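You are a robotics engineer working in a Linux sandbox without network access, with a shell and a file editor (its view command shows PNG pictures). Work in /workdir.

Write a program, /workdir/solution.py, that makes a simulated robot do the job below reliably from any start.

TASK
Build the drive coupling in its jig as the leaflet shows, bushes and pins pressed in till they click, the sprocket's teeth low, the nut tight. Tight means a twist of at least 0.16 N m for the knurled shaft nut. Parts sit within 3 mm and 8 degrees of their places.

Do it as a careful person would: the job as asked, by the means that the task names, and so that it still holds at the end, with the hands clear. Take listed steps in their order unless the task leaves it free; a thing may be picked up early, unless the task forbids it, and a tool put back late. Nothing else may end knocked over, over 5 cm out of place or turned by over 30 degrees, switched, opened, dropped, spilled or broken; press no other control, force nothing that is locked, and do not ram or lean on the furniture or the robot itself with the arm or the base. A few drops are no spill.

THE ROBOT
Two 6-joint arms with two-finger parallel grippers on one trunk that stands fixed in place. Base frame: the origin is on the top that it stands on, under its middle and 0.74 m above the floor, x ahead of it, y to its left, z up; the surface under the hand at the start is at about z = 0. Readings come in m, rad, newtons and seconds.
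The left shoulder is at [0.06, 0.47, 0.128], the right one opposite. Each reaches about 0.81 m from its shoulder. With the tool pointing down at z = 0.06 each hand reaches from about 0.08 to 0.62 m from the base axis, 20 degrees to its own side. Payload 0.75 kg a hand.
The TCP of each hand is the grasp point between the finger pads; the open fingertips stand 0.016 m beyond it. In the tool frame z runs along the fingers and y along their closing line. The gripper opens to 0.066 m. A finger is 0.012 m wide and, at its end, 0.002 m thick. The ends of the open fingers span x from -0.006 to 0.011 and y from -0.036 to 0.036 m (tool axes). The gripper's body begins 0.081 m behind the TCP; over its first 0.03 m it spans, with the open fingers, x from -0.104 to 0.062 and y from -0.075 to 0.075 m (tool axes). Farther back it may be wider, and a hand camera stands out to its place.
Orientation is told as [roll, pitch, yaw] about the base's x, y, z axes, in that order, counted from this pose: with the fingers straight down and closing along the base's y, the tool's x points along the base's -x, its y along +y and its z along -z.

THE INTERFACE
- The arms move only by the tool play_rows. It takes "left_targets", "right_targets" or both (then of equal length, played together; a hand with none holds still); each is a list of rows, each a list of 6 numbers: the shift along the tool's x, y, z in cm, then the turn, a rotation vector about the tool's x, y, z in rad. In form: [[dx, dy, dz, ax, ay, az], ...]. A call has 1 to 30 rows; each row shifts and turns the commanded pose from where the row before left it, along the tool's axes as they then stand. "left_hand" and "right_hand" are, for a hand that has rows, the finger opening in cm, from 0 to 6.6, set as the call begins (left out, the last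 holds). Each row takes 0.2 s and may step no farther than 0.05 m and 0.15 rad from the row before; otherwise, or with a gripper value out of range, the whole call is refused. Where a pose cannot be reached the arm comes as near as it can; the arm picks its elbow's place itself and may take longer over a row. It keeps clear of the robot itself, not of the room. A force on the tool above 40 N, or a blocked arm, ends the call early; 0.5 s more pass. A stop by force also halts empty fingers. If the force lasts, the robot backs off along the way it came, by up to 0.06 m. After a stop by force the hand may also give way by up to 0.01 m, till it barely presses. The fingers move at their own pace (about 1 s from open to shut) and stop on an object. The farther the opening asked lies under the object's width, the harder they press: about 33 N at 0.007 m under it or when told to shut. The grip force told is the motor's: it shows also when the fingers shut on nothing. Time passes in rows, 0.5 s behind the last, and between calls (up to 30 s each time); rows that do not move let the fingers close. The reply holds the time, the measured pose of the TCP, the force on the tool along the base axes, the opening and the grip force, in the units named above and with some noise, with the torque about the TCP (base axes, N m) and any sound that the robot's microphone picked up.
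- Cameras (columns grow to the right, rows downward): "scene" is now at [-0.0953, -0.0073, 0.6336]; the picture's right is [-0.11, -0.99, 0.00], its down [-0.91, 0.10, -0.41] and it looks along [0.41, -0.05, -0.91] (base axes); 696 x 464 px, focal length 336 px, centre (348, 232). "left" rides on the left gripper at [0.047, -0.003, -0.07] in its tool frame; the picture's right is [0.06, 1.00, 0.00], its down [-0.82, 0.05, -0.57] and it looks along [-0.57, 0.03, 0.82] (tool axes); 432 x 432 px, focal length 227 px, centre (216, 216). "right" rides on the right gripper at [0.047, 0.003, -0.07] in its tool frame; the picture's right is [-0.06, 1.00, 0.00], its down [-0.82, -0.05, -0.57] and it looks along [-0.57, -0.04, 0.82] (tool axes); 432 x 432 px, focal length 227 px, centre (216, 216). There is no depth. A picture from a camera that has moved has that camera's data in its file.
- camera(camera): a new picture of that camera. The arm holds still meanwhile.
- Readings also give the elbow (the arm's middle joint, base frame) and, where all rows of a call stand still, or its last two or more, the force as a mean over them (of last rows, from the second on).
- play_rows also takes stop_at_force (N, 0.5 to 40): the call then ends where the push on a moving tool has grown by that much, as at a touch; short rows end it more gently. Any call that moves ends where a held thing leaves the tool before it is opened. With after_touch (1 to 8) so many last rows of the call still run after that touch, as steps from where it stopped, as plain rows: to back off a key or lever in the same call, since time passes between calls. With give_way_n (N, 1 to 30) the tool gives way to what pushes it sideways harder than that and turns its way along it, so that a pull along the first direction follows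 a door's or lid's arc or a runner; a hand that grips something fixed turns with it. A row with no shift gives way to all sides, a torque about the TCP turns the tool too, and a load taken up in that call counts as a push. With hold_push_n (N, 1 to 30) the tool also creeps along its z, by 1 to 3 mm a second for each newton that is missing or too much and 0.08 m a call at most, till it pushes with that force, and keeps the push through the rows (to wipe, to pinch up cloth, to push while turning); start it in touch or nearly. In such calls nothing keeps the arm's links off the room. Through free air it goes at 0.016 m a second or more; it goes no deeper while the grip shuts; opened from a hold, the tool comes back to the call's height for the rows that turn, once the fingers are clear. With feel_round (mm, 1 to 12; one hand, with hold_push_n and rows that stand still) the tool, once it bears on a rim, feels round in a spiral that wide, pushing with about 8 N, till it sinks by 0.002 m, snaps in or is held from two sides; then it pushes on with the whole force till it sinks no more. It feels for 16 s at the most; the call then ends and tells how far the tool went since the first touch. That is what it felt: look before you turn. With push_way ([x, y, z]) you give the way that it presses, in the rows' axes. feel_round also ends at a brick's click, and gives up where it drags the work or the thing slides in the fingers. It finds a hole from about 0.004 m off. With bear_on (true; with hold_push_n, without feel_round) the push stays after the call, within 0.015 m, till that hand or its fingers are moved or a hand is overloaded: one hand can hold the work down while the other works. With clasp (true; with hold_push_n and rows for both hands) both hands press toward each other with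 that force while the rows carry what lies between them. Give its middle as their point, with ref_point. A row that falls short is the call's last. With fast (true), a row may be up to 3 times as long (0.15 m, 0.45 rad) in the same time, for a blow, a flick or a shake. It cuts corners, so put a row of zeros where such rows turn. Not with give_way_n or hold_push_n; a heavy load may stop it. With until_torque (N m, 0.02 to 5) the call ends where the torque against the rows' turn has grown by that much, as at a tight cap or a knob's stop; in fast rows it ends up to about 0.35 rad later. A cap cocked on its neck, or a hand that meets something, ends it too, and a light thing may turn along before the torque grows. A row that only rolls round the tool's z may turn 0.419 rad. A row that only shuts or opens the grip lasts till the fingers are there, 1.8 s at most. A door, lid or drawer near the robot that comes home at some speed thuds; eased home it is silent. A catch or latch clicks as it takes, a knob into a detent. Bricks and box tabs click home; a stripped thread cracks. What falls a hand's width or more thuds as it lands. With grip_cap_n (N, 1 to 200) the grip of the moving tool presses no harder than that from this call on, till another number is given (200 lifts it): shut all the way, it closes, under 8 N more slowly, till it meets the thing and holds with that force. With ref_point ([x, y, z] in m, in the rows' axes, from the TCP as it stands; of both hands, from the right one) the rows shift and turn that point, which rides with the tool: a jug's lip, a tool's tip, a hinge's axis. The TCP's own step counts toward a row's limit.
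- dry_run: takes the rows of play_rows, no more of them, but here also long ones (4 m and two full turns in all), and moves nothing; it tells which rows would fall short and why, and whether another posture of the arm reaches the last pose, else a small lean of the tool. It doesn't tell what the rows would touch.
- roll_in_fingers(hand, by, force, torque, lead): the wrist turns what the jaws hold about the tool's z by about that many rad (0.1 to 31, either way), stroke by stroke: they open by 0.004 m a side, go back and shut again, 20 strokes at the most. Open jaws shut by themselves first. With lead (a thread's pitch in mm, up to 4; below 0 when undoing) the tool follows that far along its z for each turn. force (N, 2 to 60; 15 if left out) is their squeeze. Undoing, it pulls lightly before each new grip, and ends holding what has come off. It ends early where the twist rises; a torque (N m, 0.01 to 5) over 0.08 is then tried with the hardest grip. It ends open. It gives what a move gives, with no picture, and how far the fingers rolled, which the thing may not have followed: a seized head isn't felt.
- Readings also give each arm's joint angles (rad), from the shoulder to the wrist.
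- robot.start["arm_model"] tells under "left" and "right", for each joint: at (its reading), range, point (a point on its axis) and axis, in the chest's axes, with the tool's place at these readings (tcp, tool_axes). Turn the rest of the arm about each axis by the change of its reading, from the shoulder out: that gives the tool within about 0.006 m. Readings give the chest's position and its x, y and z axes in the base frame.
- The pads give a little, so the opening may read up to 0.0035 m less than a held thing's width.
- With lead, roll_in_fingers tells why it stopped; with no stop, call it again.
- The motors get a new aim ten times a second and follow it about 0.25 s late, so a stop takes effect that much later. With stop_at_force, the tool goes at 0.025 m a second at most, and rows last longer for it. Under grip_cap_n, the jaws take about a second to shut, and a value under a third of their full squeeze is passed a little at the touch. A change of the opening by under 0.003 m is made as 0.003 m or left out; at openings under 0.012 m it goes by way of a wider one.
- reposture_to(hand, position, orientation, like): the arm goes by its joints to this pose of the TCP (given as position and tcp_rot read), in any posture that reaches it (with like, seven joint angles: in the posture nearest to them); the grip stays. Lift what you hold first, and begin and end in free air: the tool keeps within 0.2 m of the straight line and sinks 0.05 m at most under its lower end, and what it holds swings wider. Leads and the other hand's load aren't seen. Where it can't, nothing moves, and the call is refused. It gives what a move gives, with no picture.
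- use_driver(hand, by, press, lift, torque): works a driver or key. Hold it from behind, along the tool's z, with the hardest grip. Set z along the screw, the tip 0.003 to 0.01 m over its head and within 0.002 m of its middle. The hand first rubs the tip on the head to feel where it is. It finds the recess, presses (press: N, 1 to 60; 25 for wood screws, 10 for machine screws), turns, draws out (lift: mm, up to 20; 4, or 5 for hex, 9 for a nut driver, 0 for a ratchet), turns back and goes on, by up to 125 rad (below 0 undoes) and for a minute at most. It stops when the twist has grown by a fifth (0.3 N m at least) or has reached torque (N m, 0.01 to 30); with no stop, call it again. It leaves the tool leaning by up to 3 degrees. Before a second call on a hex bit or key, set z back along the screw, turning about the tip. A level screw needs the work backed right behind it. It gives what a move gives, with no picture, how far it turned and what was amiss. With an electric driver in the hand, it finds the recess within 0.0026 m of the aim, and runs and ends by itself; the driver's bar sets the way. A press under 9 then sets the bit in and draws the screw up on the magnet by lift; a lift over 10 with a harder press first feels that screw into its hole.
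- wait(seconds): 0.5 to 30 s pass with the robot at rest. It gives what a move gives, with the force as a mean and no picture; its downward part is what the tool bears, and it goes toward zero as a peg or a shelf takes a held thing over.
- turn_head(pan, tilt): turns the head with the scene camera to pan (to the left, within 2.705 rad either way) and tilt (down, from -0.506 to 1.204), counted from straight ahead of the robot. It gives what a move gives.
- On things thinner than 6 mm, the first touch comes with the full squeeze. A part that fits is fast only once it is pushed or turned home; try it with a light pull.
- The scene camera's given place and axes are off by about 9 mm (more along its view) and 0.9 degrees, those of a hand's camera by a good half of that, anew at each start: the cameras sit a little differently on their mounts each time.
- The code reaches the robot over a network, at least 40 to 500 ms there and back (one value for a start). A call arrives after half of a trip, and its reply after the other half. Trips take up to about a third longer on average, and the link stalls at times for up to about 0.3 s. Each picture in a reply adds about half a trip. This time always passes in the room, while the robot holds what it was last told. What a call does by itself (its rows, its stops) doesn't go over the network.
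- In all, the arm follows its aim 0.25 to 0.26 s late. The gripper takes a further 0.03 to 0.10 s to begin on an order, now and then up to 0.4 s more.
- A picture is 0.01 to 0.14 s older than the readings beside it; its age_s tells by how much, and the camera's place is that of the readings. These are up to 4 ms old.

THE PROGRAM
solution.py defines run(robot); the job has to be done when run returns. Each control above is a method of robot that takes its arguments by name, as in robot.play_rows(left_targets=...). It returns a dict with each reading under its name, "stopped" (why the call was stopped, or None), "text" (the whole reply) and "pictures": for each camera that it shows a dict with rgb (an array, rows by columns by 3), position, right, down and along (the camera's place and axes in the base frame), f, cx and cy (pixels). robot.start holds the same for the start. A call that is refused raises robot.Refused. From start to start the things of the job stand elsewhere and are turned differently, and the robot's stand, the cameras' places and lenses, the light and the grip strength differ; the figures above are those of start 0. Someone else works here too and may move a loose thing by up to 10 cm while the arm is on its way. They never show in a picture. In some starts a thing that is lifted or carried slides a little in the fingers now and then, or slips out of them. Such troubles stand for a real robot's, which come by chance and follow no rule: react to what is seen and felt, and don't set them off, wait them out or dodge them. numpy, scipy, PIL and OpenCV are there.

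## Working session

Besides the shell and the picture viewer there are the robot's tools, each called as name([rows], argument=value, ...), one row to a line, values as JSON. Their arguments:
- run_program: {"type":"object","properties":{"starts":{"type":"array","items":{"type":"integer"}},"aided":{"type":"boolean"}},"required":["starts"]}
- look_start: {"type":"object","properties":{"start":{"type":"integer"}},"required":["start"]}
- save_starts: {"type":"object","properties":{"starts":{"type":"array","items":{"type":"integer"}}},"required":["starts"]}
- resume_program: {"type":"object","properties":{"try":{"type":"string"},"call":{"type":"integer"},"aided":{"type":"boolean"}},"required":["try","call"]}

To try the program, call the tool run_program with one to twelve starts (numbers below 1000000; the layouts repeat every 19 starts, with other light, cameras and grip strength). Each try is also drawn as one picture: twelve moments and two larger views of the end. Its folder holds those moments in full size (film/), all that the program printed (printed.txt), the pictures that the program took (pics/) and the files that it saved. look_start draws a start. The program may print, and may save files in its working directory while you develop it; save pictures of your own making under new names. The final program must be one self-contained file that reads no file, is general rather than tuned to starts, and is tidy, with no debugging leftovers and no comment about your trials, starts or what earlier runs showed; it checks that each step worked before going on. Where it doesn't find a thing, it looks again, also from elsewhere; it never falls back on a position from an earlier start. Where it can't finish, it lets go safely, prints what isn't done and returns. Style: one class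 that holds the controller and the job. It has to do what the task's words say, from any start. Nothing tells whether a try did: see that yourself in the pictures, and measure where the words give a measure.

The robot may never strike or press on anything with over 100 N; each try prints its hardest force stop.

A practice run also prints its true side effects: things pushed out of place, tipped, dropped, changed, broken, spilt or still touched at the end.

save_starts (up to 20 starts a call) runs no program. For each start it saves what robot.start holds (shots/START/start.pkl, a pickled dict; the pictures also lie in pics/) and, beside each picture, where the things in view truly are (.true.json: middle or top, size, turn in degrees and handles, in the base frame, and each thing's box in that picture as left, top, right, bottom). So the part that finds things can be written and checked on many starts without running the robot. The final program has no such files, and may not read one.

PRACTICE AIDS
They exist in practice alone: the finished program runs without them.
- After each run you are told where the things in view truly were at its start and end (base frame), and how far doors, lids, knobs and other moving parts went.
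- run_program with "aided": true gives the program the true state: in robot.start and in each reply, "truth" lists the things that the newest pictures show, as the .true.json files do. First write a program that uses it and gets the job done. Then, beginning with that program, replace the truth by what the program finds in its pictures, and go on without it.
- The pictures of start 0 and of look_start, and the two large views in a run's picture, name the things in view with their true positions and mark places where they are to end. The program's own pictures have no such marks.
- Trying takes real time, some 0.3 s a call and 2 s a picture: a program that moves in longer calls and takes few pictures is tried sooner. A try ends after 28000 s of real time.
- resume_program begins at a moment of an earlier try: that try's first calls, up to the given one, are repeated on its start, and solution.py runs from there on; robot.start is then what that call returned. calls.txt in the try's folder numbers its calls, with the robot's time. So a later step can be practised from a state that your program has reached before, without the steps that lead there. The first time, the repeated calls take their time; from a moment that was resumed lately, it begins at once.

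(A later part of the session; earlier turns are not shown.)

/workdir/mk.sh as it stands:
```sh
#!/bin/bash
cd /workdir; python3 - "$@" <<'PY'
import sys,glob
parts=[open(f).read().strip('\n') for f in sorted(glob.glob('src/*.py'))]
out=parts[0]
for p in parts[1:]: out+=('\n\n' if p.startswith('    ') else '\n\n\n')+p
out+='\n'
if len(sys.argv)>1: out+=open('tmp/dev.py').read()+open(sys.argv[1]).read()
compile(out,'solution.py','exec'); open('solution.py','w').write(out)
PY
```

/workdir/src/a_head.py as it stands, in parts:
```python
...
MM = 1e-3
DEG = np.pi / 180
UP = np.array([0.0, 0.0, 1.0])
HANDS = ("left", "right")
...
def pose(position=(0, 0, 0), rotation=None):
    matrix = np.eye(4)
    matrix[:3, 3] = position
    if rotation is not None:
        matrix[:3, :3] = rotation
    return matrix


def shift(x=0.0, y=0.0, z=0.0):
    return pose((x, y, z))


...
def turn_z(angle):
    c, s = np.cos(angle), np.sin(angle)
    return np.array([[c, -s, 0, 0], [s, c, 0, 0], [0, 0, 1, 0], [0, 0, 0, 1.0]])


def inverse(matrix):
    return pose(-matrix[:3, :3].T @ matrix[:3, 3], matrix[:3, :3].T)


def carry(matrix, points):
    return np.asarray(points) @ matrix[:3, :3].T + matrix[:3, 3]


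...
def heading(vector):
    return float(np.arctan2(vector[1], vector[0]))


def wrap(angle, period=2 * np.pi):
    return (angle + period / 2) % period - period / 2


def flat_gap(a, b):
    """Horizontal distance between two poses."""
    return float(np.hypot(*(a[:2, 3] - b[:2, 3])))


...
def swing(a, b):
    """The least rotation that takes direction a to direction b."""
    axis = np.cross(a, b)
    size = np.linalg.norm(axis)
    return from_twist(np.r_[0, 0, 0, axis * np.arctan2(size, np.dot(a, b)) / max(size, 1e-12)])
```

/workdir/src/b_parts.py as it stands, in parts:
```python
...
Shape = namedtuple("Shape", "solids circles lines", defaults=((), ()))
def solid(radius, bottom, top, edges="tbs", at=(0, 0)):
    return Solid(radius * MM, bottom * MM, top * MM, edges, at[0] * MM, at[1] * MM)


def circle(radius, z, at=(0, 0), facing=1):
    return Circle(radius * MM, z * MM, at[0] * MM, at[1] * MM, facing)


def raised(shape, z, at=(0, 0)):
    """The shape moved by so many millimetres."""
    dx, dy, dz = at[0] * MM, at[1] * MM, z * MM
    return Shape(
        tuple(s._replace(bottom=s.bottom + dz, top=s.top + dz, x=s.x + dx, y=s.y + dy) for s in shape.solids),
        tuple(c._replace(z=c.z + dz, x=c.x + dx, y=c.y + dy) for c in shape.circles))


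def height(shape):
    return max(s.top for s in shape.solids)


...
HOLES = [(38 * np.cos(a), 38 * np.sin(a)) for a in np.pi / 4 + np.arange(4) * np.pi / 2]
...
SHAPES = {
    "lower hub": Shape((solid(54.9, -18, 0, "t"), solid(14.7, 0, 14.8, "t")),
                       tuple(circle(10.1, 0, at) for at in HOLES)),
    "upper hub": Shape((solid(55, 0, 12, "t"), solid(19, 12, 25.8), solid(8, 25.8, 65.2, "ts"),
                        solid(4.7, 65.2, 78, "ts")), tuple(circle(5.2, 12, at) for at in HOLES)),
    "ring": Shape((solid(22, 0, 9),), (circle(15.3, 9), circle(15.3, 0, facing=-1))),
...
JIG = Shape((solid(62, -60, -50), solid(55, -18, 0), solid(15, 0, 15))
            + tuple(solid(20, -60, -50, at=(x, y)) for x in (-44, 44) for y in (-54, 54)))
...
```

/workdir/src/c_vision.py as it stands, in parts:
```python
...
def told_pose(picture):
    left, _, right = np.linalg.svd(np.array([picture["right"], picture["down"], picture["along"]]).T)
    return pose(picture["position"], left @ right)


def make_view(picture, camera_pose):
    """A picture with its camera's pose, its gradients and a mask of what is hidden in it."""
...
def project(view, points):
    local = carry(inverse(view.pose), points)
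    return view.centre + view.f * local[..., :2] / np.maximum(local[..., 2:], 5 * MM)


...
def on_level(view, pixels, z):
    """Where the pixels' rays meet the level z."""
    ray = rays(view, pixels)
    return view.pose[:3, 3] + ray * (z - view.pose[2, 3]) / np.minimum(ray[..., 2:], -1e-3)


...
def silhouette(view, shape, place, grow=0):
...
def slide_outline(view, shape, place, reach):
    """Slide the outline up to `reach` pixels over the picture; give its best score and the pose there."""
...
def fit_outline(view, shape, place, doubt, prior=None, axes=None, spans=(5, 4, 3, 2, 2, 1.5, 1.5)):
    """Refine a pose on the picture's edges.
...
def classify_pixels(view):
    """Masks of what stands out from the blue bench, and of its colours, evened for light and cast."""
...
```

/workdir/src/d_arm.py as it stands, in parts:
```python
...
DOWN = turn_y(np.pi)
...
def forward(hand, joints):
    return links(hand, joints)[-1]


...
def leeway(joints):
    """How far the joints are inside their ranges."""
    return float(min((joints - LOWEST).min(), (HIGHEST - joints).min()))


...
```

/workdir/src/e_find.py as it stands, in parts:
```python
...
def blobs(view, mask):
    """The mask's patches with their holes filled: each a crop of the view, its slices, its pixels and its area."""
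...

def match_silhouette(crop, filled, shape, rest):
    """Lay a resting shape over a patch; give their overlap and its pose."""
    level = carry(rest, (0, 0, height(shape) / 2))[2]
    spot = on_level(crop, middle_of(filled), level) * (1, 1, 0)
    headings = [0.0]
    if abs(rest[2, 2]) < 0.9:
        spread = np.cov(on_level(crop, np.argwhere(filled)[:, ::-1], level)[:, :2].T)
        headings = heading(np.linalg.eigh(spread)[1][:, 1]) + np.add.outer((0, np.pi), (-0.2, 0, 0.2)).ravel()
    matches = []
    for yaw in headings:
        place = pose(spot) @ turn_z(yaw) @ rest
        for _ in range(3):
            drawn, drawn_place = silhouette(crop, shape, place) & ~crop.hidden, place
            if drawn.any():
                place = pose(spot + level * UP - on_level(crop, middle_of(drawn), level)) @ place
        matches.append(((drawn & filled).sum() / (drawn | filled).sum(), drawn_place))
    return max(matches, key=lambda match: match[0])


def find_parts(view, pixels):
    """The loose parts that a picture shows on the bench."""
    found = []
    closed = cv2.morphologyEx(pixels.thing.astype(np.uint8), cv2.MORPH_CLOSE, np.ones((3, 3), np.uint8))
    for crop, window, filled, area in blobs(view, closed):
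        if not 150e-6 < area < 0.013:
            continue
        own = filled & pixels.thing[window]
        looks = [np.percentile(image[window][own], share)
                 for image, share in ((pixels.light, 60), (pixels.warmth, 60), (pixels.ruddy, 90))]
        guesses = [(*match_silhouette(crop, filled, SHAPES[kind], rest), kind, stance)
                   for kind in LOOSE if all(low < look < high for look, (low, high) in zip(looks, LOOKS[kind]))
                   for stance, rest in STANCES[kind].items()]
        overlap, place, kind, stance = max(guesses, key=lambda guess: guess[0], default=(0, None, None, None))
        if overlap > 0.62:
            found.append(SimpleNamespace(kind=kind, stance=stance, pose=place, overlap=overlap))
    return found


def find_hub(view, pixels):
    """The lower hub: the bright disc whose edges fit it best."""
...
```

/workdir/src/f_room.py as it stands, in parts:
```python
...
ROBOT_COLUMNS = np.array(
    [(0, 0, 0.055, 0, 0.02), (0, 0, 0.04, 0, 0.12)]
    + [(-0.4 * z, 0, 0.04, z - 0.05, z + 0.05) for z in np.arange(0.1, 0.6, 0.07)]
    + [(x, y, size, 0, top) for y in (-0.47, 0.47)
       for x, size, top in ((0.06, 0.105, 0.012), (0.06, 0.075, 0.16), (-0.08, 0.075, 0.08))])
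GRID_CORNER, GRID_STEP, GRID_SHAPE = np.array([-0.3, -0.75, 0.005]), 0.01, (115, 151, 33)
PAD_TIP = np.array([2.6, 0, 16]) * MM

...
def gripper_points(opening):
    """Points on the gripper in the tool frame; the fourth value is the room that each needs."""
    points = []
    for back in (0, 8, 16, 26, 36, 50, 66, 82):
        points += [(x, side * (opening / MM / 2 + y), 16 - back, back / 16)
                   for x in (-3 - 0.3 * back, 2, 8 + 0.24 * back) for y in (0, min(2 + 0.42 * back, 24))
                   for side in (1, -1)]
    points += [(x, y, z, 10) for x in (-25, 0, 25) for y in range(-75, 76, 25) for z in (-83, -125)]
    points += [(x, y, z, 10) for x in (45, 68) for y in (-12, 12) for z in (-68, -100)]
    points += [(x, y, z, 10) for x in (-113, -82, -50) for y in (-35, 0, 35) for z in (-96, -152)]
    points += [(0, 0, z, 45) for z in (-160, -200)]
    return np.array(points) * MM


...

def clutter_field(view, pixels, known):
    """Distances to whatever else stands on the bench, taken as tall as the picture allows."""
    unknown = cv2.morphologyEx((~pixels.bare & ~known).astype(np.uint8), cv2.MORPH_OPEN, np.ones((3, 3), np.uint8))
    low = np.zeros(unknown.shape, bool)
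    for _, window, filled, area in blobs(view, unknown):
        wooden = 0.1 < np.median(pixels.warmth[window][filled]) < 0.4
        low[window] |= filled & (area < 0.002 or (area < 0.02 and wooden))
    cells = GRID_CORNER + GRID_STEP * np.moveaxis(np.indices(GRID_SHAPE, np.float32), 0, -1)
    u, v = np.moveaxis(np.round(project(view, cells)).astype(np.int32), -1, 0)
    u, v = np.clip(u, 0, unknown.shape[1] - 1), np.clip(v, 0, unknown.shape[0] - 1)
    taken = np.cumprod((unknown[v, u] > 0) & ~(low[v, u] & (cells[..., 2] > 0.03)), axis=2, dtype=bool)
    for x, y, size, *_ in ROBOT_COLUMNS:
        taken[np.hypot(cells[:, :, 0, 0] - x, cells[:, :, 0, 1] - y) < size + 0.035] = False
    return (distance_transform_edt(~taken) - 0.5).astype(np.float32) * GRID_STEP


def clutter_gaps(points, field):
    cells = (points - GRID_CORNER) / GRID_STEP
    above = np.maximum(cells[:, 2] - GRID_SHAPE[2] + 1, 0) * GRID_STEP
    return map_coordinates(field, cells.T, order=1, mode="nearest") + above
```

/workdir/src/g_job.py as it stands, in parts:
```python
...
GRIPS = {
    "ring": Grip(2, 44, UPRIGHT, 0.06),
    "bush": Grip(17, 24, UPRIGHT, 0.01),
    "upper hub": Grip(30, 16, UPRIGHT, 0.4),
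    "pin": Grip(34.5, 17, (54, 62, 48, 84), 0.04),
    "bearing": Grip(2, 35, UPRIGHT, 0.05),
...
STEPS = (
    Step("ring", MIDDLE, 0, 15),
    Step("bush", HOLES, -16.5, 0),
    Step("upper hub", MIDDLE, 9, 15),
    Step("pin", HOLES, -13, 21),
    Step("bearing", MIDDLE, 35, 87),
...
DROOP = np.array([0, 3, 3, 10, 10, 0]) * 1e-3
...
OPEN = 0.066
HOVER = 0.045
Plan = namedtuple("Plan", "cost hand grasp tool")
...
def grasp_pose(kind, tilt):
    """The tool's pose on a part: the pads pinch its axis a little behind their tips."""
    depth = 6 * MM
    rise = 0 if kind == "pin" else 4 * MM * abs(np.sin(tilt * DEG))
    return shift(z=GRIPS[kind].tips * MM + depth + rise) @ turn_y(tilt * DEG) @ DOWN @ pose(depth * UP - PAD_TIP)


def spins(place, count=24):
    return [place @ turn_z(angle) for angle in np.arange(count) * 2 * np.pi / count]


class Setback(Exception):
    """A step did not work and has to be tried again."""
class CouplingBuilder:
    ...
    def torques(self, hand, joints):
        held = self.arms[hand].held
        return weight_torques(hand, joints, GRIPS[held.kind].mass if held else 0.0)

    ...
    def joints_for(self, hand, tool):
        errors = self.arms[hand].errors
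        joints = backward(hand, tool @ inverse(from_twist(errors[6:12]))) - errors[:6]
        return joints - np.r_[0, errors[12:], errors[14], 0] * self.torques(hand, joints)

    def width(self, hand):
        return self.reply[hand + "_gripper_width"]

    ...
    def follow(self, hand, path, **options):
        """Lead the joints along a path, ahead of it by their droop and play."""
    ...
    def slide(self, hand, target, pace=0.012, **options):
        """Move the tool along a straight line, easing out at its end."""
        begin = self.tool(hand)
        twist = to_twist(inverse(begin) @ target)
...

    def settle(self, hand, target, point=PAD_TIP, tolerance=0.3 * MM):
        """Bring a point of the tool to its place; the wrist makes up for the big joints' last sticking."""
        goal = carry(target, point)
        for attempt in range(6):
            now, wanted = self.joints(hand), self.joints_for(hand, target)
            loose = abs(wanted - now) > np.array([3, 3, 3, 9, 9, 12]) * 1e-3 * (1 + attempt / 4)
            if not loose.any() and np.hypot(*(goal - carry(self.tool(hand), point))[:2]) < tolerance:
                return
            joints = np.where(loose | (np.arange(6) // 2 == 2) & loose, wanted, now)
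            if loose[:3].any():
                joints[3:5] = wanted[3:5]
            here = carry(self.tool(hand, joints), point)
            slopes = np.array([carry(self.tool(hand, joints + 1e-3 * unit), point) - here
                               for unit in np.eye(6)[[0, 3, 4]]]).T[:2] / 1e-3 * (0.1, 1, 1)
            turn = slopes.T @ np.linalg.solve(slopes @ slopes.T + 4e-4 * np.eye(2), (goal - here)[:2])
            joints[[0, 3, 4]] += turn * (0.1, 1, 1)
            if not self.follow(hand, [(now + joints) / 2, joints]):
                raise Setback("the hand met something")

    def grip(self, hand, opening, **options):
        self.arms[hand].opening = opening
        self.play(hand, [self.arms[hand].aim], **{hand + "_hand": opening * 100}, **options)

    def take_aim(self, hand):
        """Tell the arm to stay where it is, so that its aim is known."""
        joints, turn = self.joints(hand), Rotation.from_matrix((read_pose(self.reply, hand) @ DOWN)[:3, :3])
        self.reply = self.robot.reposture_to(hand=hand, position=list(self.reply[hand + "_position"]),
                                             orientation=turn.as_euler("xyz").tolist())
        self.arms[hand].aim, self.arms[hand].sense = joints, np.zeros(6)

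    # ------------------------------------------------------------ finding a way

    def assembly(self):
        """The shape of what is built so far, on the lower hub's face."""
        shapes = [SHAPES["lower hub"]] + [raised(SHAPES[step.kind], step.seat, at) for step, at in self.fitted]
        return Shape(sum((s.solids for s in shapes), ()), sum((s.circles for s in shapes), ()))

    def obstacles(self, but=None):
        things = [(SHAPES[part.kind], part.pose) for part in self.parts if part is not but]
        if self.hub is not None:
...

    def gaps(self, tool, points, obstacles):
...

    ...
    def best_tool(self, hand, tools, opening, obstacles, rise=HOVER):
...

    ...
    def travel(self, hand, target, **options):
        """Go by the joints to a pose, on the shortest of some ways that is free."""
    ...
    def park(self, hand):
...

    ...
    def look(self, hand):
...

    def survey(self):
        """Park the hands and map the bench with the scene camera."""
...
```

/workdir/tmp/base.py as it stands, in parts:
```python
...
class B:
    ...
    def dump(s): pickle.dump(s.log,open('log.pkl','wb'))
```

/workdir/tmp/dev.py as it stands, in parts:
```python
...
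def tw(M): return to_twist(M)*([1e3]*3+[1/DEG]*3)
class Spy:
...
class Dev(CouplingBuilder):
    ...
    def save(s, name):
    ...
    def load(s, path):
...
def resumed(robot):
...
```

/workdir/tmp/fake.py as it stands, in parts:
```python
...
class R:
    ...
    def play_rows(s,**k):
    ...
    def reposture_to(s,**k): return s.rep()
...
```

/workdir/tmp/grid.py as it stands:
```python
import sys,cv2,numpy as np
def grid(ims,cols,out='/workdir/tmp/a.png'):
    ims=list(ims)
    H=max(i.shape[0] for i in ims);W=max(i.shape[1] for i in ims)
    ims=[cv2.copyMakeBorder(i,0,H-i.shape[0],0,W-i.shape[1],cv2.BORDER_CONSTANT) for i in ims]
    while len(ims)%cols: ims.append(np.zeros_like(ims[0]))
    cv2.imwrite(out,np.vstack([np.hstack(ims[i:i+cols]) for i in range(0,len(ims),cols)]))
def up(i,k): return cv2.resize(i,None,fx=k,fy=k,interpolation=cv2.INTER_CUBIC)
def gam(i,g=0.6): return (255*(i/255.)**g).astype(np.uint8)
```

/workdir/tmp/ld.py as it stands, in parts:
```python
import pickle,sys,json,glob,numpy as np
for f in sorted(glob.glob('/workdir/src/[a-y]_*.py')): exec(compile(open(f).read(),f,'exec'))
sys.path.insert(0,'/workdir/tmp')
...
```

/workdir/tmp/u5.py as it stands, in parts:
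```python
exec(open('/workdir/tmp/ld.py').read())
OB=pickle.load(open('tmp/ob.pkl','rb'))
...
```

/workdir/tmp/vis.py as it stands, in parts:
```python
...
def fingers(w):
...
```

```bash
cd /workdir; cat > tmp/ed.py <<'EOF'
def sub(f,a,b):
    f='/workdir/src/'+f;s=open(f).read();assert s.count(a)==1,(f,s.count(a),a);open(f,'w').write(s.replace(a,b))
def between(f,a,b,new):
    f='/workdir/src/'+f;s=open(f).read();i=s.index(a);j=s.index(b,i+1) if b else len(s);open(f,'w').write(s[:i]+new+s[j:])
EOF
python3 - <<'EOF'
exec(open('/workdir/tmp/ed.py').read())
between('b_parts.py','    "upper hub": Shape','}\nLOOSE','''    "upper hub": Shape((solid(54.9, 0, 12.2, "t"), solid(19, 12.2, 26.1), solid(8, 26.1, 65.3, "ts"),
                        solid(4.6, 65.3, 78.3, "ts")), tuple(circle(5.35, 12.2, at) for at in HOLES)),
    "ring": Shape((solid(21.9, 0, 9),), bore(15.8, 9)),
    "bush": Shape((solid(9.7, 0, 16.5), solid(12.1, 16.5, 24.5)), bore(5.7, 24.5)),
    "pin": Shape((solid(4.4, 0, 34), solid(8.2, 34, 46.7))),
    "bearing": Shape((solid(17.4, 0, 11),), bore(8.5, 11) + bore(11.3, 11) + bore(15.5, 11)),
    "collar": Shape((solid(12.45, 0, 13.8),), bore(8.45, 13.8)),
    "sprocket": Shape((solid(23.3, 0, 5.2, ""), solid(15.2, 5.2, 16)), bore(8.65, 16)),
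    "nut": Shape((solid(10, 0, 5), solid(14.3, 5, 16)), bore(5.55, 16)),
''')
sub('b_parts.py','def raised(','''def bore(radius, top):
    return circle(radius, top), circle(radius, 0, facing=-1)


def raised(''')
between('e_find.py','def match_silhouette','def find_parts','''def match_silhouette(crop, filled, shape, rest):
    """Lay a resting shape over a patch; give their overlap and its pose."""
    level = carry(rest, (0, 0, height(shape) / 2))[2]
    lies = abs(rest[2, 2]) < 0.9

    def moments(mask):
        spots = on_level(crop, np.argwhere(mask)[:, ::-1], level)[:, :2]
        return spots.mean(0), heading(np.linalg.eigh(np.cov(spots.T))[1][:, 1]) if lies else 0.0

    (middle, direction), matches = moments(filled), []
    for yaw in (direction, direction + np.pi) if lies else (0.0,):
        spot = middle
        for _ in range(4):
            place = shift(*spot) @ turn_z(yaw) @ rest
            drawn = silhouette(crop, shape, place) & ~crop.hidden
            matches.append(((drawn & filled).sum() / (drawn | filled).sum(), place))
            if drawn.sum() > 5:
                drawn_middle, drawn_direction = moments(drawn)
                spot, yaw = spot + middle - drawn_middle, yaw + wrap(direction - drawn_direction, np.pi)
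    return max(matches, key=lambda match: match[0])


''')
between('g_job.py','    def take_aim','    # ------------------------------------------------------------ finding a way','''    def take_aim(self, hand):
        """Tell the arm to stay where it is without pressing, so that its aim is known."""
        arm, joints = self.arms[hand], self.joints(hand)
        arm.aim, arm.sense = joints - DROOP * self.torques(hand, joints), np.zeros(6)
        tool = forward(hand, arm.aim)
        turn = Rotation.from_matrix((tool @ DOWN)[:3, :3]).as_euler("xyz")
        self.reply = self.robot.reposture_to(hand=hand, position=tool[:3, 3].tolist(), orientation=turn.tolist())

''')
between('g_job.py','    def settle','    def grip','''    def settle(self, hand, target, point=PAD_TIP, tolerance=0.6 * MM):
        """Bring a point of the tool over its place; the wrist makes up for the big joints' last sticking."""
        goal = carry(target, point)
        for _ in range(6):
            now, wanted = self.joints(hand), self.joints_for(hand, target)
            miss = goal - carry(self.tool(hand), point)
            rough = abs(miss[2]) > 1.3 * MM or np.hypot(*miss[:2]) > 2.5 * MM or abs(wanted - now).max() > 0.02
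            if not rough and np.hypot(*miss[:2]) < tolerance:
                return
            joints = np.where(abs(wanted - now) > 2.5e-3, wanted, now) if rough else now.copy()
            here = carry(self.tool(hand, joints), point)
            slopes = np.array([carry(self.tool(hand, joints + 1e-3 * unit), point) - here
                               for unit in np.eye(6)[3:5]]).T[:2] / 1e-3
            joints[3:5] += slopes.T @ np.linalg.solve(slopes @ slopes.T + 1e-3 * np.eye(2), (goal - here)[:2])
            if not self.follow(hand, [(now + joints) / 2, joints]):
                raise Setback("the hand met something")

''')
EOF
cat > src/h_pick.py <<'EOF'
    # ------------------------------------------------------------ taking and setting down

    def bench_plans(self, hand, kind, stance, place, obstacles, tilts):
        """For each lean of the tool, the best way to hold a part that rests at a place."""
        opening = min((GRIPS[kind].width + 14) * MM, OPEN)
        places = spins(place, 2 if stance == "lying" else 24)
        plans = {}
        for tilt in tilts:
            grasp = grasp_pose(kind, tilt)
            cost, tool = self.best_tool(hand, [spun @ grasp for spun in places], opening, obstacles)
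            if np.isfinite(cost):
                plans[tilt] = Plan(cost, hand, grasp, tool)
        return plans

    def seat(self, step, at):
        return self.hub @ shift(at[0] * MM, at[1] * MM, step.seat * MM)

    def seat_plan(self, hand, step, at, grasp):
        """The best way to bring a part that is held so to one of its places."""
        seats = spins(self.seat(step, at), 4 if step.kind == "upper hub" else 24)
        depth = (step.mouth - step.seat) * MM
        begin = shift(z=depth - PIN_START) if step.kind == "pin" else np.eye(4)
        cost, tool = self.best_tool(hand, [begin @ seat @ grasp for seat in seats], (GRIPS[step.kind].width + 7) * MM,
                                    self.obstacles(), depth + 0.012 - begin[2, 3])
        return Plan(cost, hand, grasp, inverse(begin) @ tool)

    def measure(self, hand, part):
        """Find a part again in the hand's picture, or raise if it is not there."""
        view, shape = self.look(hand), SHAPES[part.kind]
        view.hidden |= silhouette(view, self.assembly(), self.hub, 1)
        seen = [other for other in find_parts(view, classify_pixels(view))
                if (other.kind, other.stance) == (part.kind, part.stance) and flat_gap(other.pose, part.pose) < 0.03]
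        if part.kind == "pin":
            if not seen:
                raise Setback("the pin is not where it was")
            part.pose = min(seen, key=lambda other: flat_gap(other.pose, part.pose)).pose
            return
        yaws = np.arange(-42, 46, 6) * DEG if part.kind == "upper hub" else (0,)
        fits = []
        for start, reach in [(part.pose, 30)] + [(other.pose, 6) for other in seen]:
            _, slid = max((slide_outline(view, shape, start @ turn_z(yaw), reach) for yaw in yaws), key=lambda t: t[0])
            level = pose((*slid[:2, 3], start[2, 3]), swing(slid[:3, 2], start[:3, 2])[:3, :3] @ slid[:3, :3])
            fits.append(fit_outline(view, shape, slid, (10, 10, 1.5, 0.4, 0.4, 10), level, pose(level[:3, 3])))
        fit = max(fits, key=lambda fit: fit.quality)
        if fit.quality < 0.55:
            raise Setback(f"the {part.kind} is not where it was")
        part.pose = pose(fit.pose[:3, 3], swing(fit.pose[:3, 2], part.pose[:3, 2])[:3, :3] @ fit.pose[:3, :3])
        return fit

    def pick(self, part, plan):
        hand, arm, grip = plan.hand, self.arms[plan.hand], GRIPS[part.kind]
        for other in HANDS:
            if other != hand:
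                self.park(other)
        arm.opening = OPEN
        self.travel(hand, shift(z=HOVER + 0.01) @ plan.tool, **{hand + "_hand": OPEN * 100})
        tool = plan.tool
        for rise in (max(height(SHAPES[part.kind]) * part.pose[2, 2] - grip.tips * MM, 0.015) + 0.007, 0.0):
            before = part.pose
            self.measure(hand, part)
            turn = wrap(heading(part.pose[:3, 2]) - heading(before[:3, 2])) if part.stance == "lying" else 0.0
            if abs(turn) > 0.5:
                raise Setback(f"the {part.kind} lies the other way")
            tool = pose(part.pose[:3, 3]) @ turn_z(turn) @ pose(-before[:3, 3]) @ tool
            arm.opening = min((grip.width + 14) * MM, OPEN) if rise == 0 else arm.opening
            if rise == 0:
                self.settle(hand, shift(z=carry(self.tool(hand), PAD_TIP)[2] - carry(tool, PAD_TIP)[2]) @ tool,
                            tolerance=1.5 * MM)
            self.slide(hand, shift(z=rise) @ tool, **{hand + "_hand": arm.opening * 100})
        self.settle(hand, tool, tolerance=1.2 * MM)
        self.grip(hand, 0.0)
        gripped = inverse(self.tool(hand)) @ part.pose
        if abs(self.width(hand) / MM - grip.width + 1.5) > 3.5:
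            raise Setback(f"the fingers missed the {part.kind}")
        gripped[1, 3] = 0
        self.parts.remove(part)
        arm.held = SimpleNamespace(kind=part.kind, pose=gripped)
        self.slide(hand, shift(z=HOVER) @ tool)
        self.check_held(hand, self.look(hand))

    def check_held(self, hand, view):
        """Measure how the part sits in the fingers."""
        held, tool = self.arms[hand].held, self.tool(hand)
        shape, expected = SHAPES[held.kind], tool @ held.pose
        fits = [fit_outline(view, shape, start, (2, 0.5, 2, 0.7, 2, 3), expected, tool @ pose(PAD_TIP - 6 * MM * UP))
                for start in (expected, slide_outline(view, shape, expected, 9)[1])]
        fit = max(fits, key=lambda fit: fit.quality)
        if fit.quality > 0.5:
            held.pose = inverse(tool) @ fit.pose
        return fit

    def sight_hub(self, hand, view):
        """Where the hand's camera has the assembly, in that arm's own reckoning."""
        held, shape = self.arms[hand].held, self.assembly()
        hidden = view.hidden.copy()
        if held:
            view.hidden |= silhouette(view, SHAPES[held.kind], self.tool(hand) @ held.pose, 3)
        fits = [fit_outline(view, shape, start, (3, 3, 0.8, 0.3, 0.3, 2), self.hub)
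                for start in (self.hub, slide_outline(view, shape, self.hub, 12)[1])]
        view.hidden = hidden
        return max(fits, key=lambda fit: fit.quality)
EOF
sed -i 's/^HOVER = 0.045/HOVER = 0.045\nPIN_START = 0.012/' src/g_job.py
cat >> tmp/dev.py <<'EOF'
def _wrap(name):
    base = getattr(CouplingBuilder, name)
    def f(s, hand, x, *a, **k):
        before = x.pose if name == 'measure' else s.tool(hand) @ s.arms[hand].held.pose if name == 'check_held' else s.hub
        try: r = base(s, hand, x, *a, **k)
        except Setback as e: print('  ', name, s.robot.n, 'FAIL', e); raise
        after = x.pose if name == 'measure' else r.pose
        s.robot.fits.append((s.robot.n, name, x.kind if name == 'measure' else s.arms[hand].held.kind if name == 'check_held' else None, after)); pickle.dump(s.robot.fits, open('fits.pkl', 'wb'))
        F = pose(before[:3, 3], s.tool(hand)[:3, :3] if name == 'check_held' else None)
        print('  ', name, s.robot.n, 'q', r and round(r.quality, 2), tw(inverse(F) @ after @ inverse(before) @ F).round(1)); return r
    setattr(Dev, name, f)
for _n in ('measure', 'check_held', 'sight_hub'): _wrap(_n)
Spy.fits = []
EOF
cat > tmp/x3.py <<'EOF'
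def foot(s,h): return s.tool(h)@s.arms[h].held.pose
def choose(s,step):
    O=[]
    ats=[a for a in step.places if (step,a) not in s.fitted]
    for part in s.parts:
        if part.kind!=step.kind: continue
        for h in HANDS:
            for i,(tilt,p) in enumerate(s.bench_plans(h,part.kind,part.stance,part.pose,s.obstacles(part),GRIPS[part.kind].leans[:3]).items()):
                for at in ats: O.append((p.cost+s.seat_plan(h,step,at,p.grasp).cost+2*GRIPS[part.kind].leans.index(tilt)-part.overlap*10,part,p,at,tilt))
    return min(O,key=lambda o:o[0])
def align(s,h,step,at):
    a=s.arms[h]; depth=(step.mouth-step.seat)*MM
    p=s.seat_plan(h,step,at,inverse(a.held.pose)); rel=inverse(s.hub)@p.tool@a.held.pose
    s.travel(h,shift(z=depth+.011)@p.tool); v=s.look(h); s.check_held(h,v); hub=s.sight_hub(h,v).pose
    seat=hub@rel; T=seat@inverse(a.held.pose); pt=a.held.pose[:3,3]
    def rep(t): print(t,s.robot.n,'foot',tw(inverse(seat)@foot(s,h)).round(1),'F',s.reply[h+'_wrist_force'],'w',s.width(h))
    s.slide(h,shift(z=depth+.004)@T); s.settle(h,shift(z=depth+.003)@T,pt); rep(' aligned')
    return T,depth,rep
def push(s,h,force,n=5,**k):
    way=(s.tool(h)[:3,:3].T@-UP).tolist()
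    s.reply=s.robot.play_rows(**{h+'_targets':[[0]*6]*n},hold_push_n=force,push_way=way,**k)
def run(robot):
    s = Dev(resumed(robot)); s.load('009_start0/st_cal.pkl')
    try:
        for i,step in enumerate([STEPS[0]]+[STEPS[1]]*4):
            s.survey(); c,part,p,at,tilt=choose(s,step); h=p.hand; print('##',step.kind,h,tilt,round(c,2),part.pose[:3,3]); s.tag=step.kind
            try: s.pick(part,p)
            except Setback as e:
                print(e); s.slide(h,shift(z=.03)@s.tool(h),**{h+'_hand':6}); s.survey(); c,part,p,at,tilt=choose(s,step); h=p.hand; s.pick(part,p)
            T,depth,rep=align(s,h,step,at)
            if i in (0,1,2):
                s.slide(h,shift(z=depth-.006)@T,pace=.003); rep(' in6'); s.slide(h,T,pace=.004); rep(' seat')
                push(s,h,10 if i==0 else 25,10); rep(' pushed')
            else: push(s,h,25,feel_round=3); rep(' felt')
            s.look(h); s.take_aim(h); rep(' relaxed'); s.arms[h].held=None
            s.grip(h,(GRIPS[step.kind].width+7)*MM); s.slide(h,shift(z=.035)@s.tool(h)); s.fitted.append((step,at)); s.sight_hub(h,s.look(h)); s.save('p%d'%i)
    except Exception: print(traceback.format_exc())
EOF
./mk.sh tmp/x3.py
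```

```text
(no output)
```

resume_program(try="009_start0", call=40)

```text
start 0: the program ran to its end; ended at 115 s after 1 calls; force stops 0; side effects: none; picture: runs/011_start0/film.png
truly, at the start (base frame, m): bronze thrust ring middle [0.465, 0.053, 0.005], turned -46.0 degrees; upper coupling hub middle [0.386, 0.205, 0.039], turned 179.0 degrees; ball bearing middle [0.175, 0.0, 0.006], turned 164.0 degrees; brass distance collar middle [0.106, -0.12, 0.007], turned -110.0 degrees; chain sprocket middle [0.265, -0.163, 0.008], turned 26.0 degrees; rubber bush middle [0.196, 0.239, 0.012], turned 93.0 degrees; drive pin middle [0.249, -0.271, 0.007], turned -180.0 degrees; rubber bush middle [0.211, 0.342, 0.012], turned 84.0 degrees; drive pin middle [0.401, -0.081, 0.007], turned 104.0 degrees; rubber bush middle [0.262, 0.311, 0.012], turned 134.0 degrees; drive pin middle [0.4, 0.062, 0.007], turned 35.0 degrees; rubber bush middle [0.201, 0.142, 0.012], turned 103.0 degrees; drive pin middle [0.315, -0.294, 0.007], turned -137.0 degrees; knurled shaft nut middle [0.309, -0.442, 0.008], turned -56.0 degrees; pin block middle [0.39, -0.24, 0.015], turned -90.0 degrees; lower coupling hub middle [0.31, 0.0, 0.043], turned -90.0 degrees
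truly, at the end (base frame, m): bronze thrust ring middle [0.465, 0.053, 0.005], turned -46.0 degrees; upper coupling hub middle [0.386, 0.205, 0.039], turned 179.0 degrees; ball bearing middle [0.175, 0.0, 0.006], turned 164.0 degrees; brass distance collar middle [0.106, -0.12, 0.007], turned -110.0 degrees; chain sprocket middle [0.265, -0.163, 0.008], turned 26.0 degrees; rubber bush middle [0.196, 0.239, 0.012], turned 93.0 degrees; drive pin middle [0.249, -0.271, 0.007], turned -180.0 degrees; rubber bush middle [0.211, 0.342, 0.012], turned 84.0 degrees; drive pin middle [0.401, -0.081, 0.007], turned 104.0 degrees; rubber bush middle [0.262, 0.311, 0.012], turned 134.0 degrees; drive pin middle [0.4, 0.062, 0.007], turned 35.0 degrees; rubber bush middle [0.201, 0.142, 0.012], turned 103.0 degrees; drive pin middle [0.315, -0.294, 0.007], turned -137.0 degrees; knurled shaft nut middle [0.309, -0.442, 0.008], turned -56.0 degrees; pin block middle [0.39, -0.24, 0.015], turned -90.0 degrees; parts bin middle [0.59, 0.52, 0.063], turned -92.0 degrees
```

```bash
cd /workdir; tail -5 runs/011_start0/out.txt | cut -c1-200; cat > tmp/u6.py <<'EOF'
exec(open('/workdir/tmp/ld.py').read())
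f=sorted(glob.glob(sys.argv[1]+'/pics/*scene.png'))[int(sys.argv[2]) if len(sys.argv)>2 else -1];j=json.load(open(f[:-3]+'json'));print(f,list(j))
j=j.get('camera',j);p=dict(j,rgb=cv2.imread(f)[...,::-1])
v=make_view(p,told_pose(p));k=classify_pixels(v);ft=find_hub(v,k)
v.hidden=silhouette(v,JIG,ft.pose,1);k=classify_pixels(v);im=p['rgb'][...,::-1].copy();im2=im.copy();im2[k.thing]=im2[k.thing]//2+np.uint8([0,127,0]);im2[v.hidden]//=2
im2=up(im2,2).copy()
for g in find_parts(v,k):
    c=(project(v,g.pose[:3,3])*2).astype(int);cv2.putText(im2,'%s %.2f'%(g.kind,g.overlap),(int(c[0])+12,int(c[1])),0,.5,(255,255,255),1)
grid([im2[160:720,200:1200]],1)
EOF
python3 tmp/u6.py runs/011_start0
```

```text
                                 ~~~~~~^^^^^^^^
  File "solution.py", line 1159, in choose
    return min(O,key=lambda o:o[0])
ValueError: min() iterable argument is empty
Traceback (most recent call last):
  File "/workdir/tmp/u6.py", line 1, in <module>
    exec(open('/workdir/tmp/ld.py').read())
    ~~~~^^^^^^^^^^^^^^^^^^^^^^^^^^^^^^^^^^^
  File "<string>", line 2, in <module>
  File "/workdir/src/h_pick.py", line 3
    def bench_plans(self, hand, kind, stance, place, obstacles, tilts):
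IndentationError: unexpected indent
```

```bash
cd /workdir; sed -i "s#for f in sorted(glob.glob('/workdir/src/\[a-y\]_\*.py')): exec(compile(open(f).read(),f,'exec'))#exec(compile(''.join(open(f).read()+'\\\\n' for f in sorted(glob.glob('/workdir/src/*.py'))),'src','exec'))#" tmp/ld.py; python3 tmp/u6.py runs/011_start0
```

```text
runs/011_start0/pics/058_scene.png ['position', 'right', 'down', 'along', 'f', 'cx', 'cy', 'age_s']
```

View /workdir/tmp/a.png

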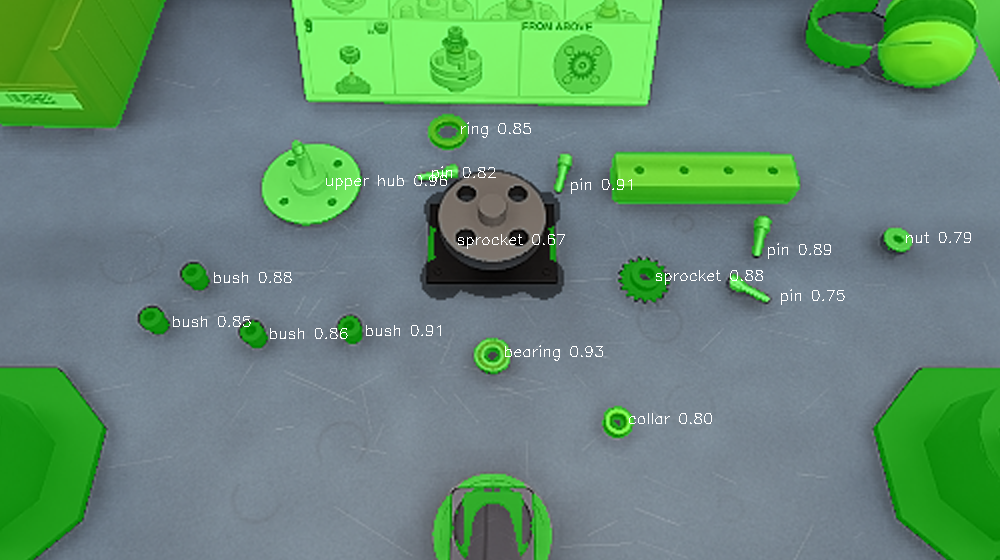

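```bash
cd /workdir; python3 - <<'EOF'
exec(open('/workdir/tmp/ed.py').read())
between('b_parts.py','JIG = Shape','\n# How each part','''JIG = Shape((solid(60, -60, -50), solid(55, -18, 0), solid(15, 0, 15))
            + tuple(solid(18, -60, -50, at=(x, y)) for x in (-46, -23, 0, 23, 46) for y in (-58, -35, 35, 58)))

''')
EOF
cat >> tmp/ld.py <<'EOF'
def state(run,name):
    s=CouplingBuilder.__new__(CouplingBuilder);n,d=pickle.load(open(f'/workdir/runs/{run}/st_{name}.pkl','rb'));vars(s).update(d);s.fitted=[(STEPS[a],b) for a,b in s.fitted];return s
EOF
python3 - <<'EOF'
exec(open('/workdir/tmp/ld.py').read())
s=state('009_start0','cal');part=[p for p in s.parts if p.kind=='ring'][0];print(part.pose[:3,3],s.hub[:3,3])
obs=s.obstacles(part)
print((s.clutter[78:92,80,[0,10,20]].T*1e3).round())
for tilt in (0,15,-15):
  print(tilt,end=' ')
  for p in spins(part.pose,12):
    T=p@grasp_pose('ring',tilt);P=gripper_points(.058);g=s.gaps(T,P,obs);i=g.argmin()
    print('%.2f/%.2f %d%s'%(leeway(s.joints_for('left',T)),leeway(s.joints_for('left',shift(z=HOVER)@T)),g[i]*1e3,(P[i,:3]*1e3).astype(int).tolist() if g[i]<0 else ''),end=' | ')
  print()
print(s.seat_plan('left',STEPS[0],(0,0),grasp_pose('ring',0)).cost)
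EOF
```

```text
[0.47 0.05 0.  ] [ 0.31 -0.    0.06]
[[35. 25. 15.  5. -5. -5. -5. -5. -5. -5. -5. -5. -5. -5.]
 [35. 25. 15.  5. -5. -5. -5. -5. -5. -5. -5. -5. -5. -5.]
 [35. 25. 15.  5. -5. -5. -5. -5. -5. -5. -5. -5. -5. -5.]]
0 0.09/-0.17 -14[-113, -35, -96] | 0.11/-0.02 -14[-25, -75, -83] | 0.13/0.06 -14[-25, -75, -83] | 0.14/0.11 -14[-25, -75, -83] | 0.12/0.12 -14[-25, -75, -83] | 0.03/0.03 -14[25, -75, -83] | 0.15/0.12 -14[68, -12, -68] | 0.13/0.07 -14[25, 75, -83] | 0.11/-0.00 -14[-25, 75, -83] | 0.09/-0.14 -14[-25, 50, -83] | 0.08/-0.17 -14[-25, 50, -83] | 0.08/-0.17 -14[-25, 50, -83] | 
15 -0.17/-0.17 -49[0, 0, -200] | -0.17/-0.17 -49[0, 0, -200] | 0.20/0.23 -29[0, 0, -200] | 0.34/0.38 -14[-25, -75, -83] | 0.18/0.17 -14[0, -75, -83] | 0.10/0.08 -9[68, -12, -68] | 0.34/0.38 -9[68, -12, -68] | 0.20/0.22 -9[68, 12, -68] | -0.17/-0.17 -14[0, 75, -83] | -0.17/-0.17 -14[-25, 50, -83] | -0.17/-0.17 -29[0, 0, -200] | -0.17/-0.17 -49[0, 0, -200] | 
-15 0.31/0.35 -14[-113, -35, -96] | 0.19/0.21 -14[-113, -35, -96] | -0.17/-0.17 -14[-25, -75, -83] | -0.17/-0.17 -14[-25, -75, -83] | -0.17/-0.17 -27[0, 0, -200] | -0.17/-0.17 -46[0, 0, -200] | -0.17/-0.17 -49[0, 0, -200] | -0.17/-0.17 -46[0, 0, -200] | 0.20/0.22 -27[0, 0, -200] | 0.32/0.36 -14[-25, 50, -83] | 0.38/0.42 -14[-25, 75, -83] | 0.37/0.42 -14[-113, -35, -96] | 
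2.0560225888844106
```

```bash
cd /workdir; python3 - <<'EOF'
import json,glob,collections
S=collections.defaultdict(list)
for f in glob.glob('shots/*/pics/*.true.json'):
    for t in json.load(open(f))['things']:
        if t['name'] in('leaflet','parts bin','ear defenders'): S[t['name']].append((tuple(t['size']),t['tilt'],tuple(t['foot_top_z']),t['yaw']))
for k in S: print(k,set(s[:3] for s in S[k]),min(s[3] for s in S[k]),max(s[3] for s in S[k]))
exec(open('/workdir/tmp/ed.py').read())
between('f_room.py','def clutter_field','def clutter_gaps','''def clutter_field(view, pixels, known):
    """Distances to whatever else stands on the bench, taken as tall as the picture allows.

    Small things and the wooden block are low, and the pale leaflet leans away on its stand.
    """
    square = np.ones((3, 3), np.uint8)
    unknown = cv2.morphologyEx((~pixels.bare & ~known).astype(np.uint8), cv2.MORPH_OPEN, square) > 0
    low, leaflet = np.zeros_like(unknown), np.zeros_like(unknown)
    for _, window, filled, area in blobs(view, unknown):
        wooden = 0.1 < np.median(pixels.warmth[window][filled]) < 0.4
        low[window] |= filled & (area < 0.002 or (area < 0.02 and wooden))
    for _, window, filled, area in blobs(view, pixels.thing & (pixels.light > 1.15) & (abs(pixels.warmth) < 0.15)):
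        leaflet[window] |= (cv2.dilate(cv2.fillConvexPoly(np.zeros(filled.shape, np.uint8), cv2.convexHull(
            np.argwhere(filled)[:, ::-1]), 1), square, iterations=4) > 0) & (area > 0.02)
    cells = GRID_CORNER + GRID_STEP * np.moveaxis(np.indices(GRID_SHAPE, np.float32), 0, -1)
    u, v = np.moveaxis(np.round(project(view, cells)).astype(np.int32), -1, 0)
    u, v = np.clip(u, 0, unknown.shape[1] - 1), np.clip(v, 0, unknown.shape[0] - 1)
    taken = np.cumprod(unknown[v, u] & ~(low[v, u] & (cells[..., 2] > 0.03)), axis=2, dtype=bool)
    for level in range(1, GRID_SHAPE[2]):
        behind_foot = np.roll(taken[..., 0], round(LEAFLET_LEAN * level), axis=0)
        taken[..., level] &= behind_foot | ~leaflet[v[..., 0], u[..., 0]]
    for x, y, size, *_ in ROBOT_COLUMNS:
        taken[np.hypot(cells[:, :, 0, 0] - x, cells[:, :, 0, 1] - y) < size + 0.035] = False
    return (distance_transform_edt(~taken) - 0.5).astype(np.float32) * GRID_STEP


''')
sub('f_room.py','PAD_TIP =','LEAFLET_LEAN = 0.55\nPAD_TIP =')
EOF
```

```text
ear defenders {((0.126, 0.191, 0.082), 0, (0.0, 0.082))} -20.0 -20.0
leaflet {((0.42, 0.193, 0.265), 0, (0.0, 0.265))} -92.0 -84.0
parts bin {((0.15, 0.235, 0.125), 0, (0.0, 0.125))} -92.0 -92.0
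```

```bash
cd /workdir; sed -i 's/LEAFLET_LEAN = 0.55/LEAFLET_LEAN = 0.48/; s/(x, y, z, 10)/(x, y, z, 8)/' src/f_room.py; sed -i 's/leans\[:3\]/leans/' tmp/x3.py; ./mk.sh tmp/x3.py
```

```text
(no output)
```

resume_program(try="009_start0", call=40)

```text
start 0: the program ran to its end; ended at 189 s after 42 calls; force stops 0; side effects: dc bush3 is still touched; picture: runs/012_start0/film.png
truly, at the start (base frame, m): bronze thrust ring middle [0.465, 0.053, 0.005], turned -46.0 degrees; upper coupling hub middle [0.386, 0.205, 0.039], turned 179.0 degrees; ball bearing middle [0.175, 0.0, 0.006], turned 164.0 degrees; brass distance collar middle [0.106, -0.12, 0.007], turned -110.0 degrees; chain sprocket middle [0.265, -0.163, 0.008], turned 26.0 degrees; rubber bush middle [0.196, 0.239, 0.012], turned 93.0 degrees; drive pin middle [0.249, -0.271, 0.007], turned -180.0 degrees; rubber bush middle [0.211, 0.342, 0.012], turned 84.0 degrees; drive pin middle [0.401, -0.081, 0.007], turned 104.0 degrees; rubber bush middle [0.262, 0.311, 0.012], turned 134.0 degrees; drive pin middle [0.4, 0.062, 0.007], turned 35.0 degrees; rubber bush middle [0.201, 0.142, 0.012], turned 103.0 degrees; drive pin middle [0.315, -0.294, 0.007], turned -137.0 degrees; knurled shaft nut middle [0.309, -0.442, 0.008], turned -56.0 degrees; pin block middle [0.39, -0.24, 0.015], turned -90.0 degrees; lower coupling hub middle [0.31, 0.0, 0.043], turned -90.0 degrees
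truly, at the end (base frame, m): bronze thrust ring middle [0.31, 0.0, 0.063], turned 87.0 degrees; upper coupling hub middle [0.386, 0.205, 0.039], turned 179.0 degrees; ball bearing middle [0.175, 0.0, 0.006], turned 164.0 degrees; brass distance collar middle [0.106, -0.12, 0.007], turned -110.0 degrees; chain sprocket middle [0.265, -0.163, 0.008], turned 26.0 degrees; rubber bush middle [0.196, 0.239, 0.012], turned 93.0 degrees; drive pin middle [0.249, -0.271, 0.007], turned -180.0 degrees; rubber bush middle [0.211, 0.342, 0.012], turned 84.0 degrees; drive pin middle [0.401, -0.081, 0.007], turned 104.0 degrees; rubber bush middle [0.262, 0.311, 0.012], turned 134.0 degrees; drive pin middle [0.4, 0.062, 0.007], turned 35.0 degrees; rubber bush middle [0.201, 0.143, 0.012], turned 102.0 degrees; drive pin middle [0.315, -0.294, 0.007], turned -137.0 degrees; knurled shaft nut middle [0.309, -0.442, 0.008], turned -56.0 degrees; lower coupling hub middle [0.31, 0.0, 0.043], turned -90.0 degrees; pin block middle [0.39, -0.24, 0.015], turned -90.0 degrees
```

```bash
cd /workdir; cat > o.sh <<'EOF'
#!/bin/bash
sed 's/np.float64//g; s/  */ /g; s/\[ /[/g' /workdir/runs/$1*/out.txt | cut -c1-${2:-300}
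EOF
chmod +x o.sh; ./o.sh 012
```

```text
## ring left 0 -4.03 [0.47 0.05 0. ]
 measure 44 q 0.95 [-4.6 -3.8 1.4 -0. -0. 0.6]
 measure 46 q 0.94 [-0.4 0.2 0.4 -0. -0. 0. ]
 check_held 51 q 0.83 [0.5 0.2 -0.1 0.4 -1. 0. ]
 check_held 53 q 0.75 [0.3 -0.2 -0.6 -0.1 1.7 -0.1]
 sight_hub 53 q 0.86 [-0.2 -0.1 -0.4 -0.1 -0.3 -0.1]
 aligned 55 foot [0. -0. 19.2 -0. 0. -0.1] F [8.0, -17.3, -0.4] w 0.0429
 in6 56 foot [-0.5 0.2 12.8 0. 0.2 -0.2] F [1.2, -0.4, 2.2] w 0.0429
 seat 57 foot [0.5 -0.1 0. -0.1 -0.1 0.2] F [0.4, -1.2, 3.3] w 0.0429
 pushed 58 foot [0.5 -0.2 -0.5 0.1 0.1 0.3] F [1.8, -6.4, 13.0] w 0.0429
 relaxed 60 foot [0.4 -0. -0.4 0.1 0.1 0.3] F [-4.4, 8.5, -3.8] w 0.0429
 sight_hub 63 q 0.86 [-0.1 -0.2 -0.6 -0.3 -0.4 -0.1]
== saved p0 call 63 t 151.6
## bush left 0 -6.11 [0.2 0.14 0. ]
 measure 67 q 0.9 [1.4 -0.6 -0.4 -0. 0. 0.1]
 measure 69 q 0.86 [-0.2 0. 0.5 0. -0. -0.1]
the fingers missed the bush
 measure 77 q 0.89 [1.3 -0.5 -0.4 0. -0. 0.1]
 measure 79 q 0.83 [0.2 0.5 0.3 -0. 0. -0.1]
Traceback (most recent call last):
 File "solution.py", line 1188, in run
 try: s.pick(part,p)
 ~~~~~~^^^^^^^^
 File "solution.py", line 1075, in pick
 raise Setback(f"the fingers missed the {part.kind}")
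<run_path>.Setback: the fingers missed the bush

During handling of the above exception, another exception occurred:

Traceback (most recent call last):
 File "solution.py", line 1190, in run
 print(e); s.slide(h,shift(z=.03)@s.tool(h),**{h+'_hand':6}); s.survey(); c,part,p,at,tilt=choose(s,step); h=p.hand; s.pick(part,p)
 ~~~~~~^^^^^^^^
 File "solution.py", line 1075, in pick
 raise Setback(f"the fingers missed the {part.kind}")
<run_path>.Setback: the fingers missed the bush
```

```bash
cd /workdir; cat >> tmp/dev.py <<'EOF'
def _grip(s, hand, opening, **k):
    CouplingBuilder.grip(s, hand, opening, **k); print('   grip', s.robot.n, opening, '->', s.width(hand), s.reply[hand + '_grasp_force'], 'tip z %.1f' % (carry(s.tool(hand), PAD_TIP)[2] * 1e3))
Dev.grip = _grip
EOF
sed -i 's/if abs(self.width(hand) \/ MM - grip.width + 1.5) > 3.5:/if not grip.width - 8 < self.width(hand) \/ MM < grip.width + 2:/' src/h_pick.py
sed -i "s/s.load('009_start0\/st_cal.pkl')/s.load('012_start0\/st_p0.pkl')/; s/for i,step in enumerate(\[STEPS\[0\]\]+\[STEPS\[1\]\]\*4):/for i,step in enumerate([STEPS[1]]*4,1):/" tmp/x3.py; ./mk.sh tmp/x3.py
```

```text
(no output)
```

resume_program(try="012_start0", call=63)

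```text
start 0: the program crashed; ended at 152 s after 0 calls; force stops 0; side effects: none; picture: runs/013_start0/film.png
truly, at the start (base frame, m): bronze thrust ring middle [0.465, 0.053, 0.005], turned -46.0 degrees; upper coupling hub middle [0.386, 0.205, 0.039], turned 179.0 degrees; ball bearing middle [0.175, 0.0, 0.006], turned 164.0 degrees; brass distance collar middle [0.106, -0.12, 0.007], turned -110.0 degrees; chain sprocket middle [0.265, -0.163, 0.008], turned 26.0 degrees; rubber bush middle [0.196, 0.239, 0.012], turned 93.0 degrees; drive pin middle [0.249, -0.271, 0.007], turned -180.0 degrees; rubber bush middle [0.211, 0.342, 0.012], turned 84.0 degrees; drive pin middle [0.401, -0.081, 0.007], turned 104.0 degrees; rubber bush middle [0.262, 0.311, 0.012], turned 134.0 degrees; drive pin middle [0.4, 0.062, 0.007], turned 35.0 degrees; rubber bush middle [0.201, 0.142, 0.012], turned 103.0 degrees; drive pin middle [0.315, -0.294, 0.007], turned -137.0 degrees; knurled shaft nut middle [0.309, -0.442, 0.008], turned -56.0 degrees; pin block middle [0.39, -0.24, 0.015], turned -90.0 degrees; lower coupling hub middle [0.31, 0.0, 0.043], turned -90.0 degrees
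truly, at the end (base frame, m): bronze thrust ring middle [0.463, 0.054, 0.005], turned -49.0 degrees; upper coupling hub middle [0.386, 0.205, 0.039], turned 179.0 degrees; ball bearing middle [0.175, 0.0, 0.006], turned 164.0 degrees; brass distance collar middle [0.106, -0.12, 0.007], turned -110.0 degrees; chain sprocket middle [0.265, -0.163, 0.008], turned 26.0 degrees; rubber bush middle [0.196, 0.239, 0.012], turned 93.0 degrees; drive pin middle [0.249, -0.271, 0.007], turned -180.0 degrees; rubber bush middle [0.211, 0.342, 0.012], turned 84.0 degrees; drive pin middle [0.401, -0.081, 0.007], turned 104.0 degrees; rubber bush middle [0.262, 0.311, 0.012], turned 134.0 degrees; drive pin middle [0.4, 0.062, 0.007], turned 35.0 degrees; rubber bush middle [0.201, 0.142, 0.012], turned 103.0 degrees; drive pin middle [0.315, -0.294, 0.007], turned -137.0 degrees; knurled shaft nut middle [0.309, -0.442, 0.008], turned -56.0 degrees; lower coupling hub middle [0.311, 0.0, 0.043], turned -90.0 degrees; pin block middle [0.39, -0.24, 0.015], turned -90.0 degrees
Traceback (most recent call last):
  File "solution.py", line 1187, in run
    s = Dev(resumed(robot)); s.load('012_start0/st_p0.pkl')
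  File "solution.py", line 1125, in __init__
    super().__init__(Spy(robot)); s.tag = ''
    ~~~~~~~~~~~~~~~~^^^^^^^^^^^^
  File "solution.py", line 720, in __init__
    mount=inverse(read_pose(robot.start, hand)) @ told_pose(robot.start["pictures"][hand])) for hand in HANDS}
                                                            ~~~~~~~~~~~~~~~~~~~~~~~^^^^^^
KeyError: 'right'
```

```bash
cd /workdir; ./o.sh 013 420
```

```text
(no output)
```

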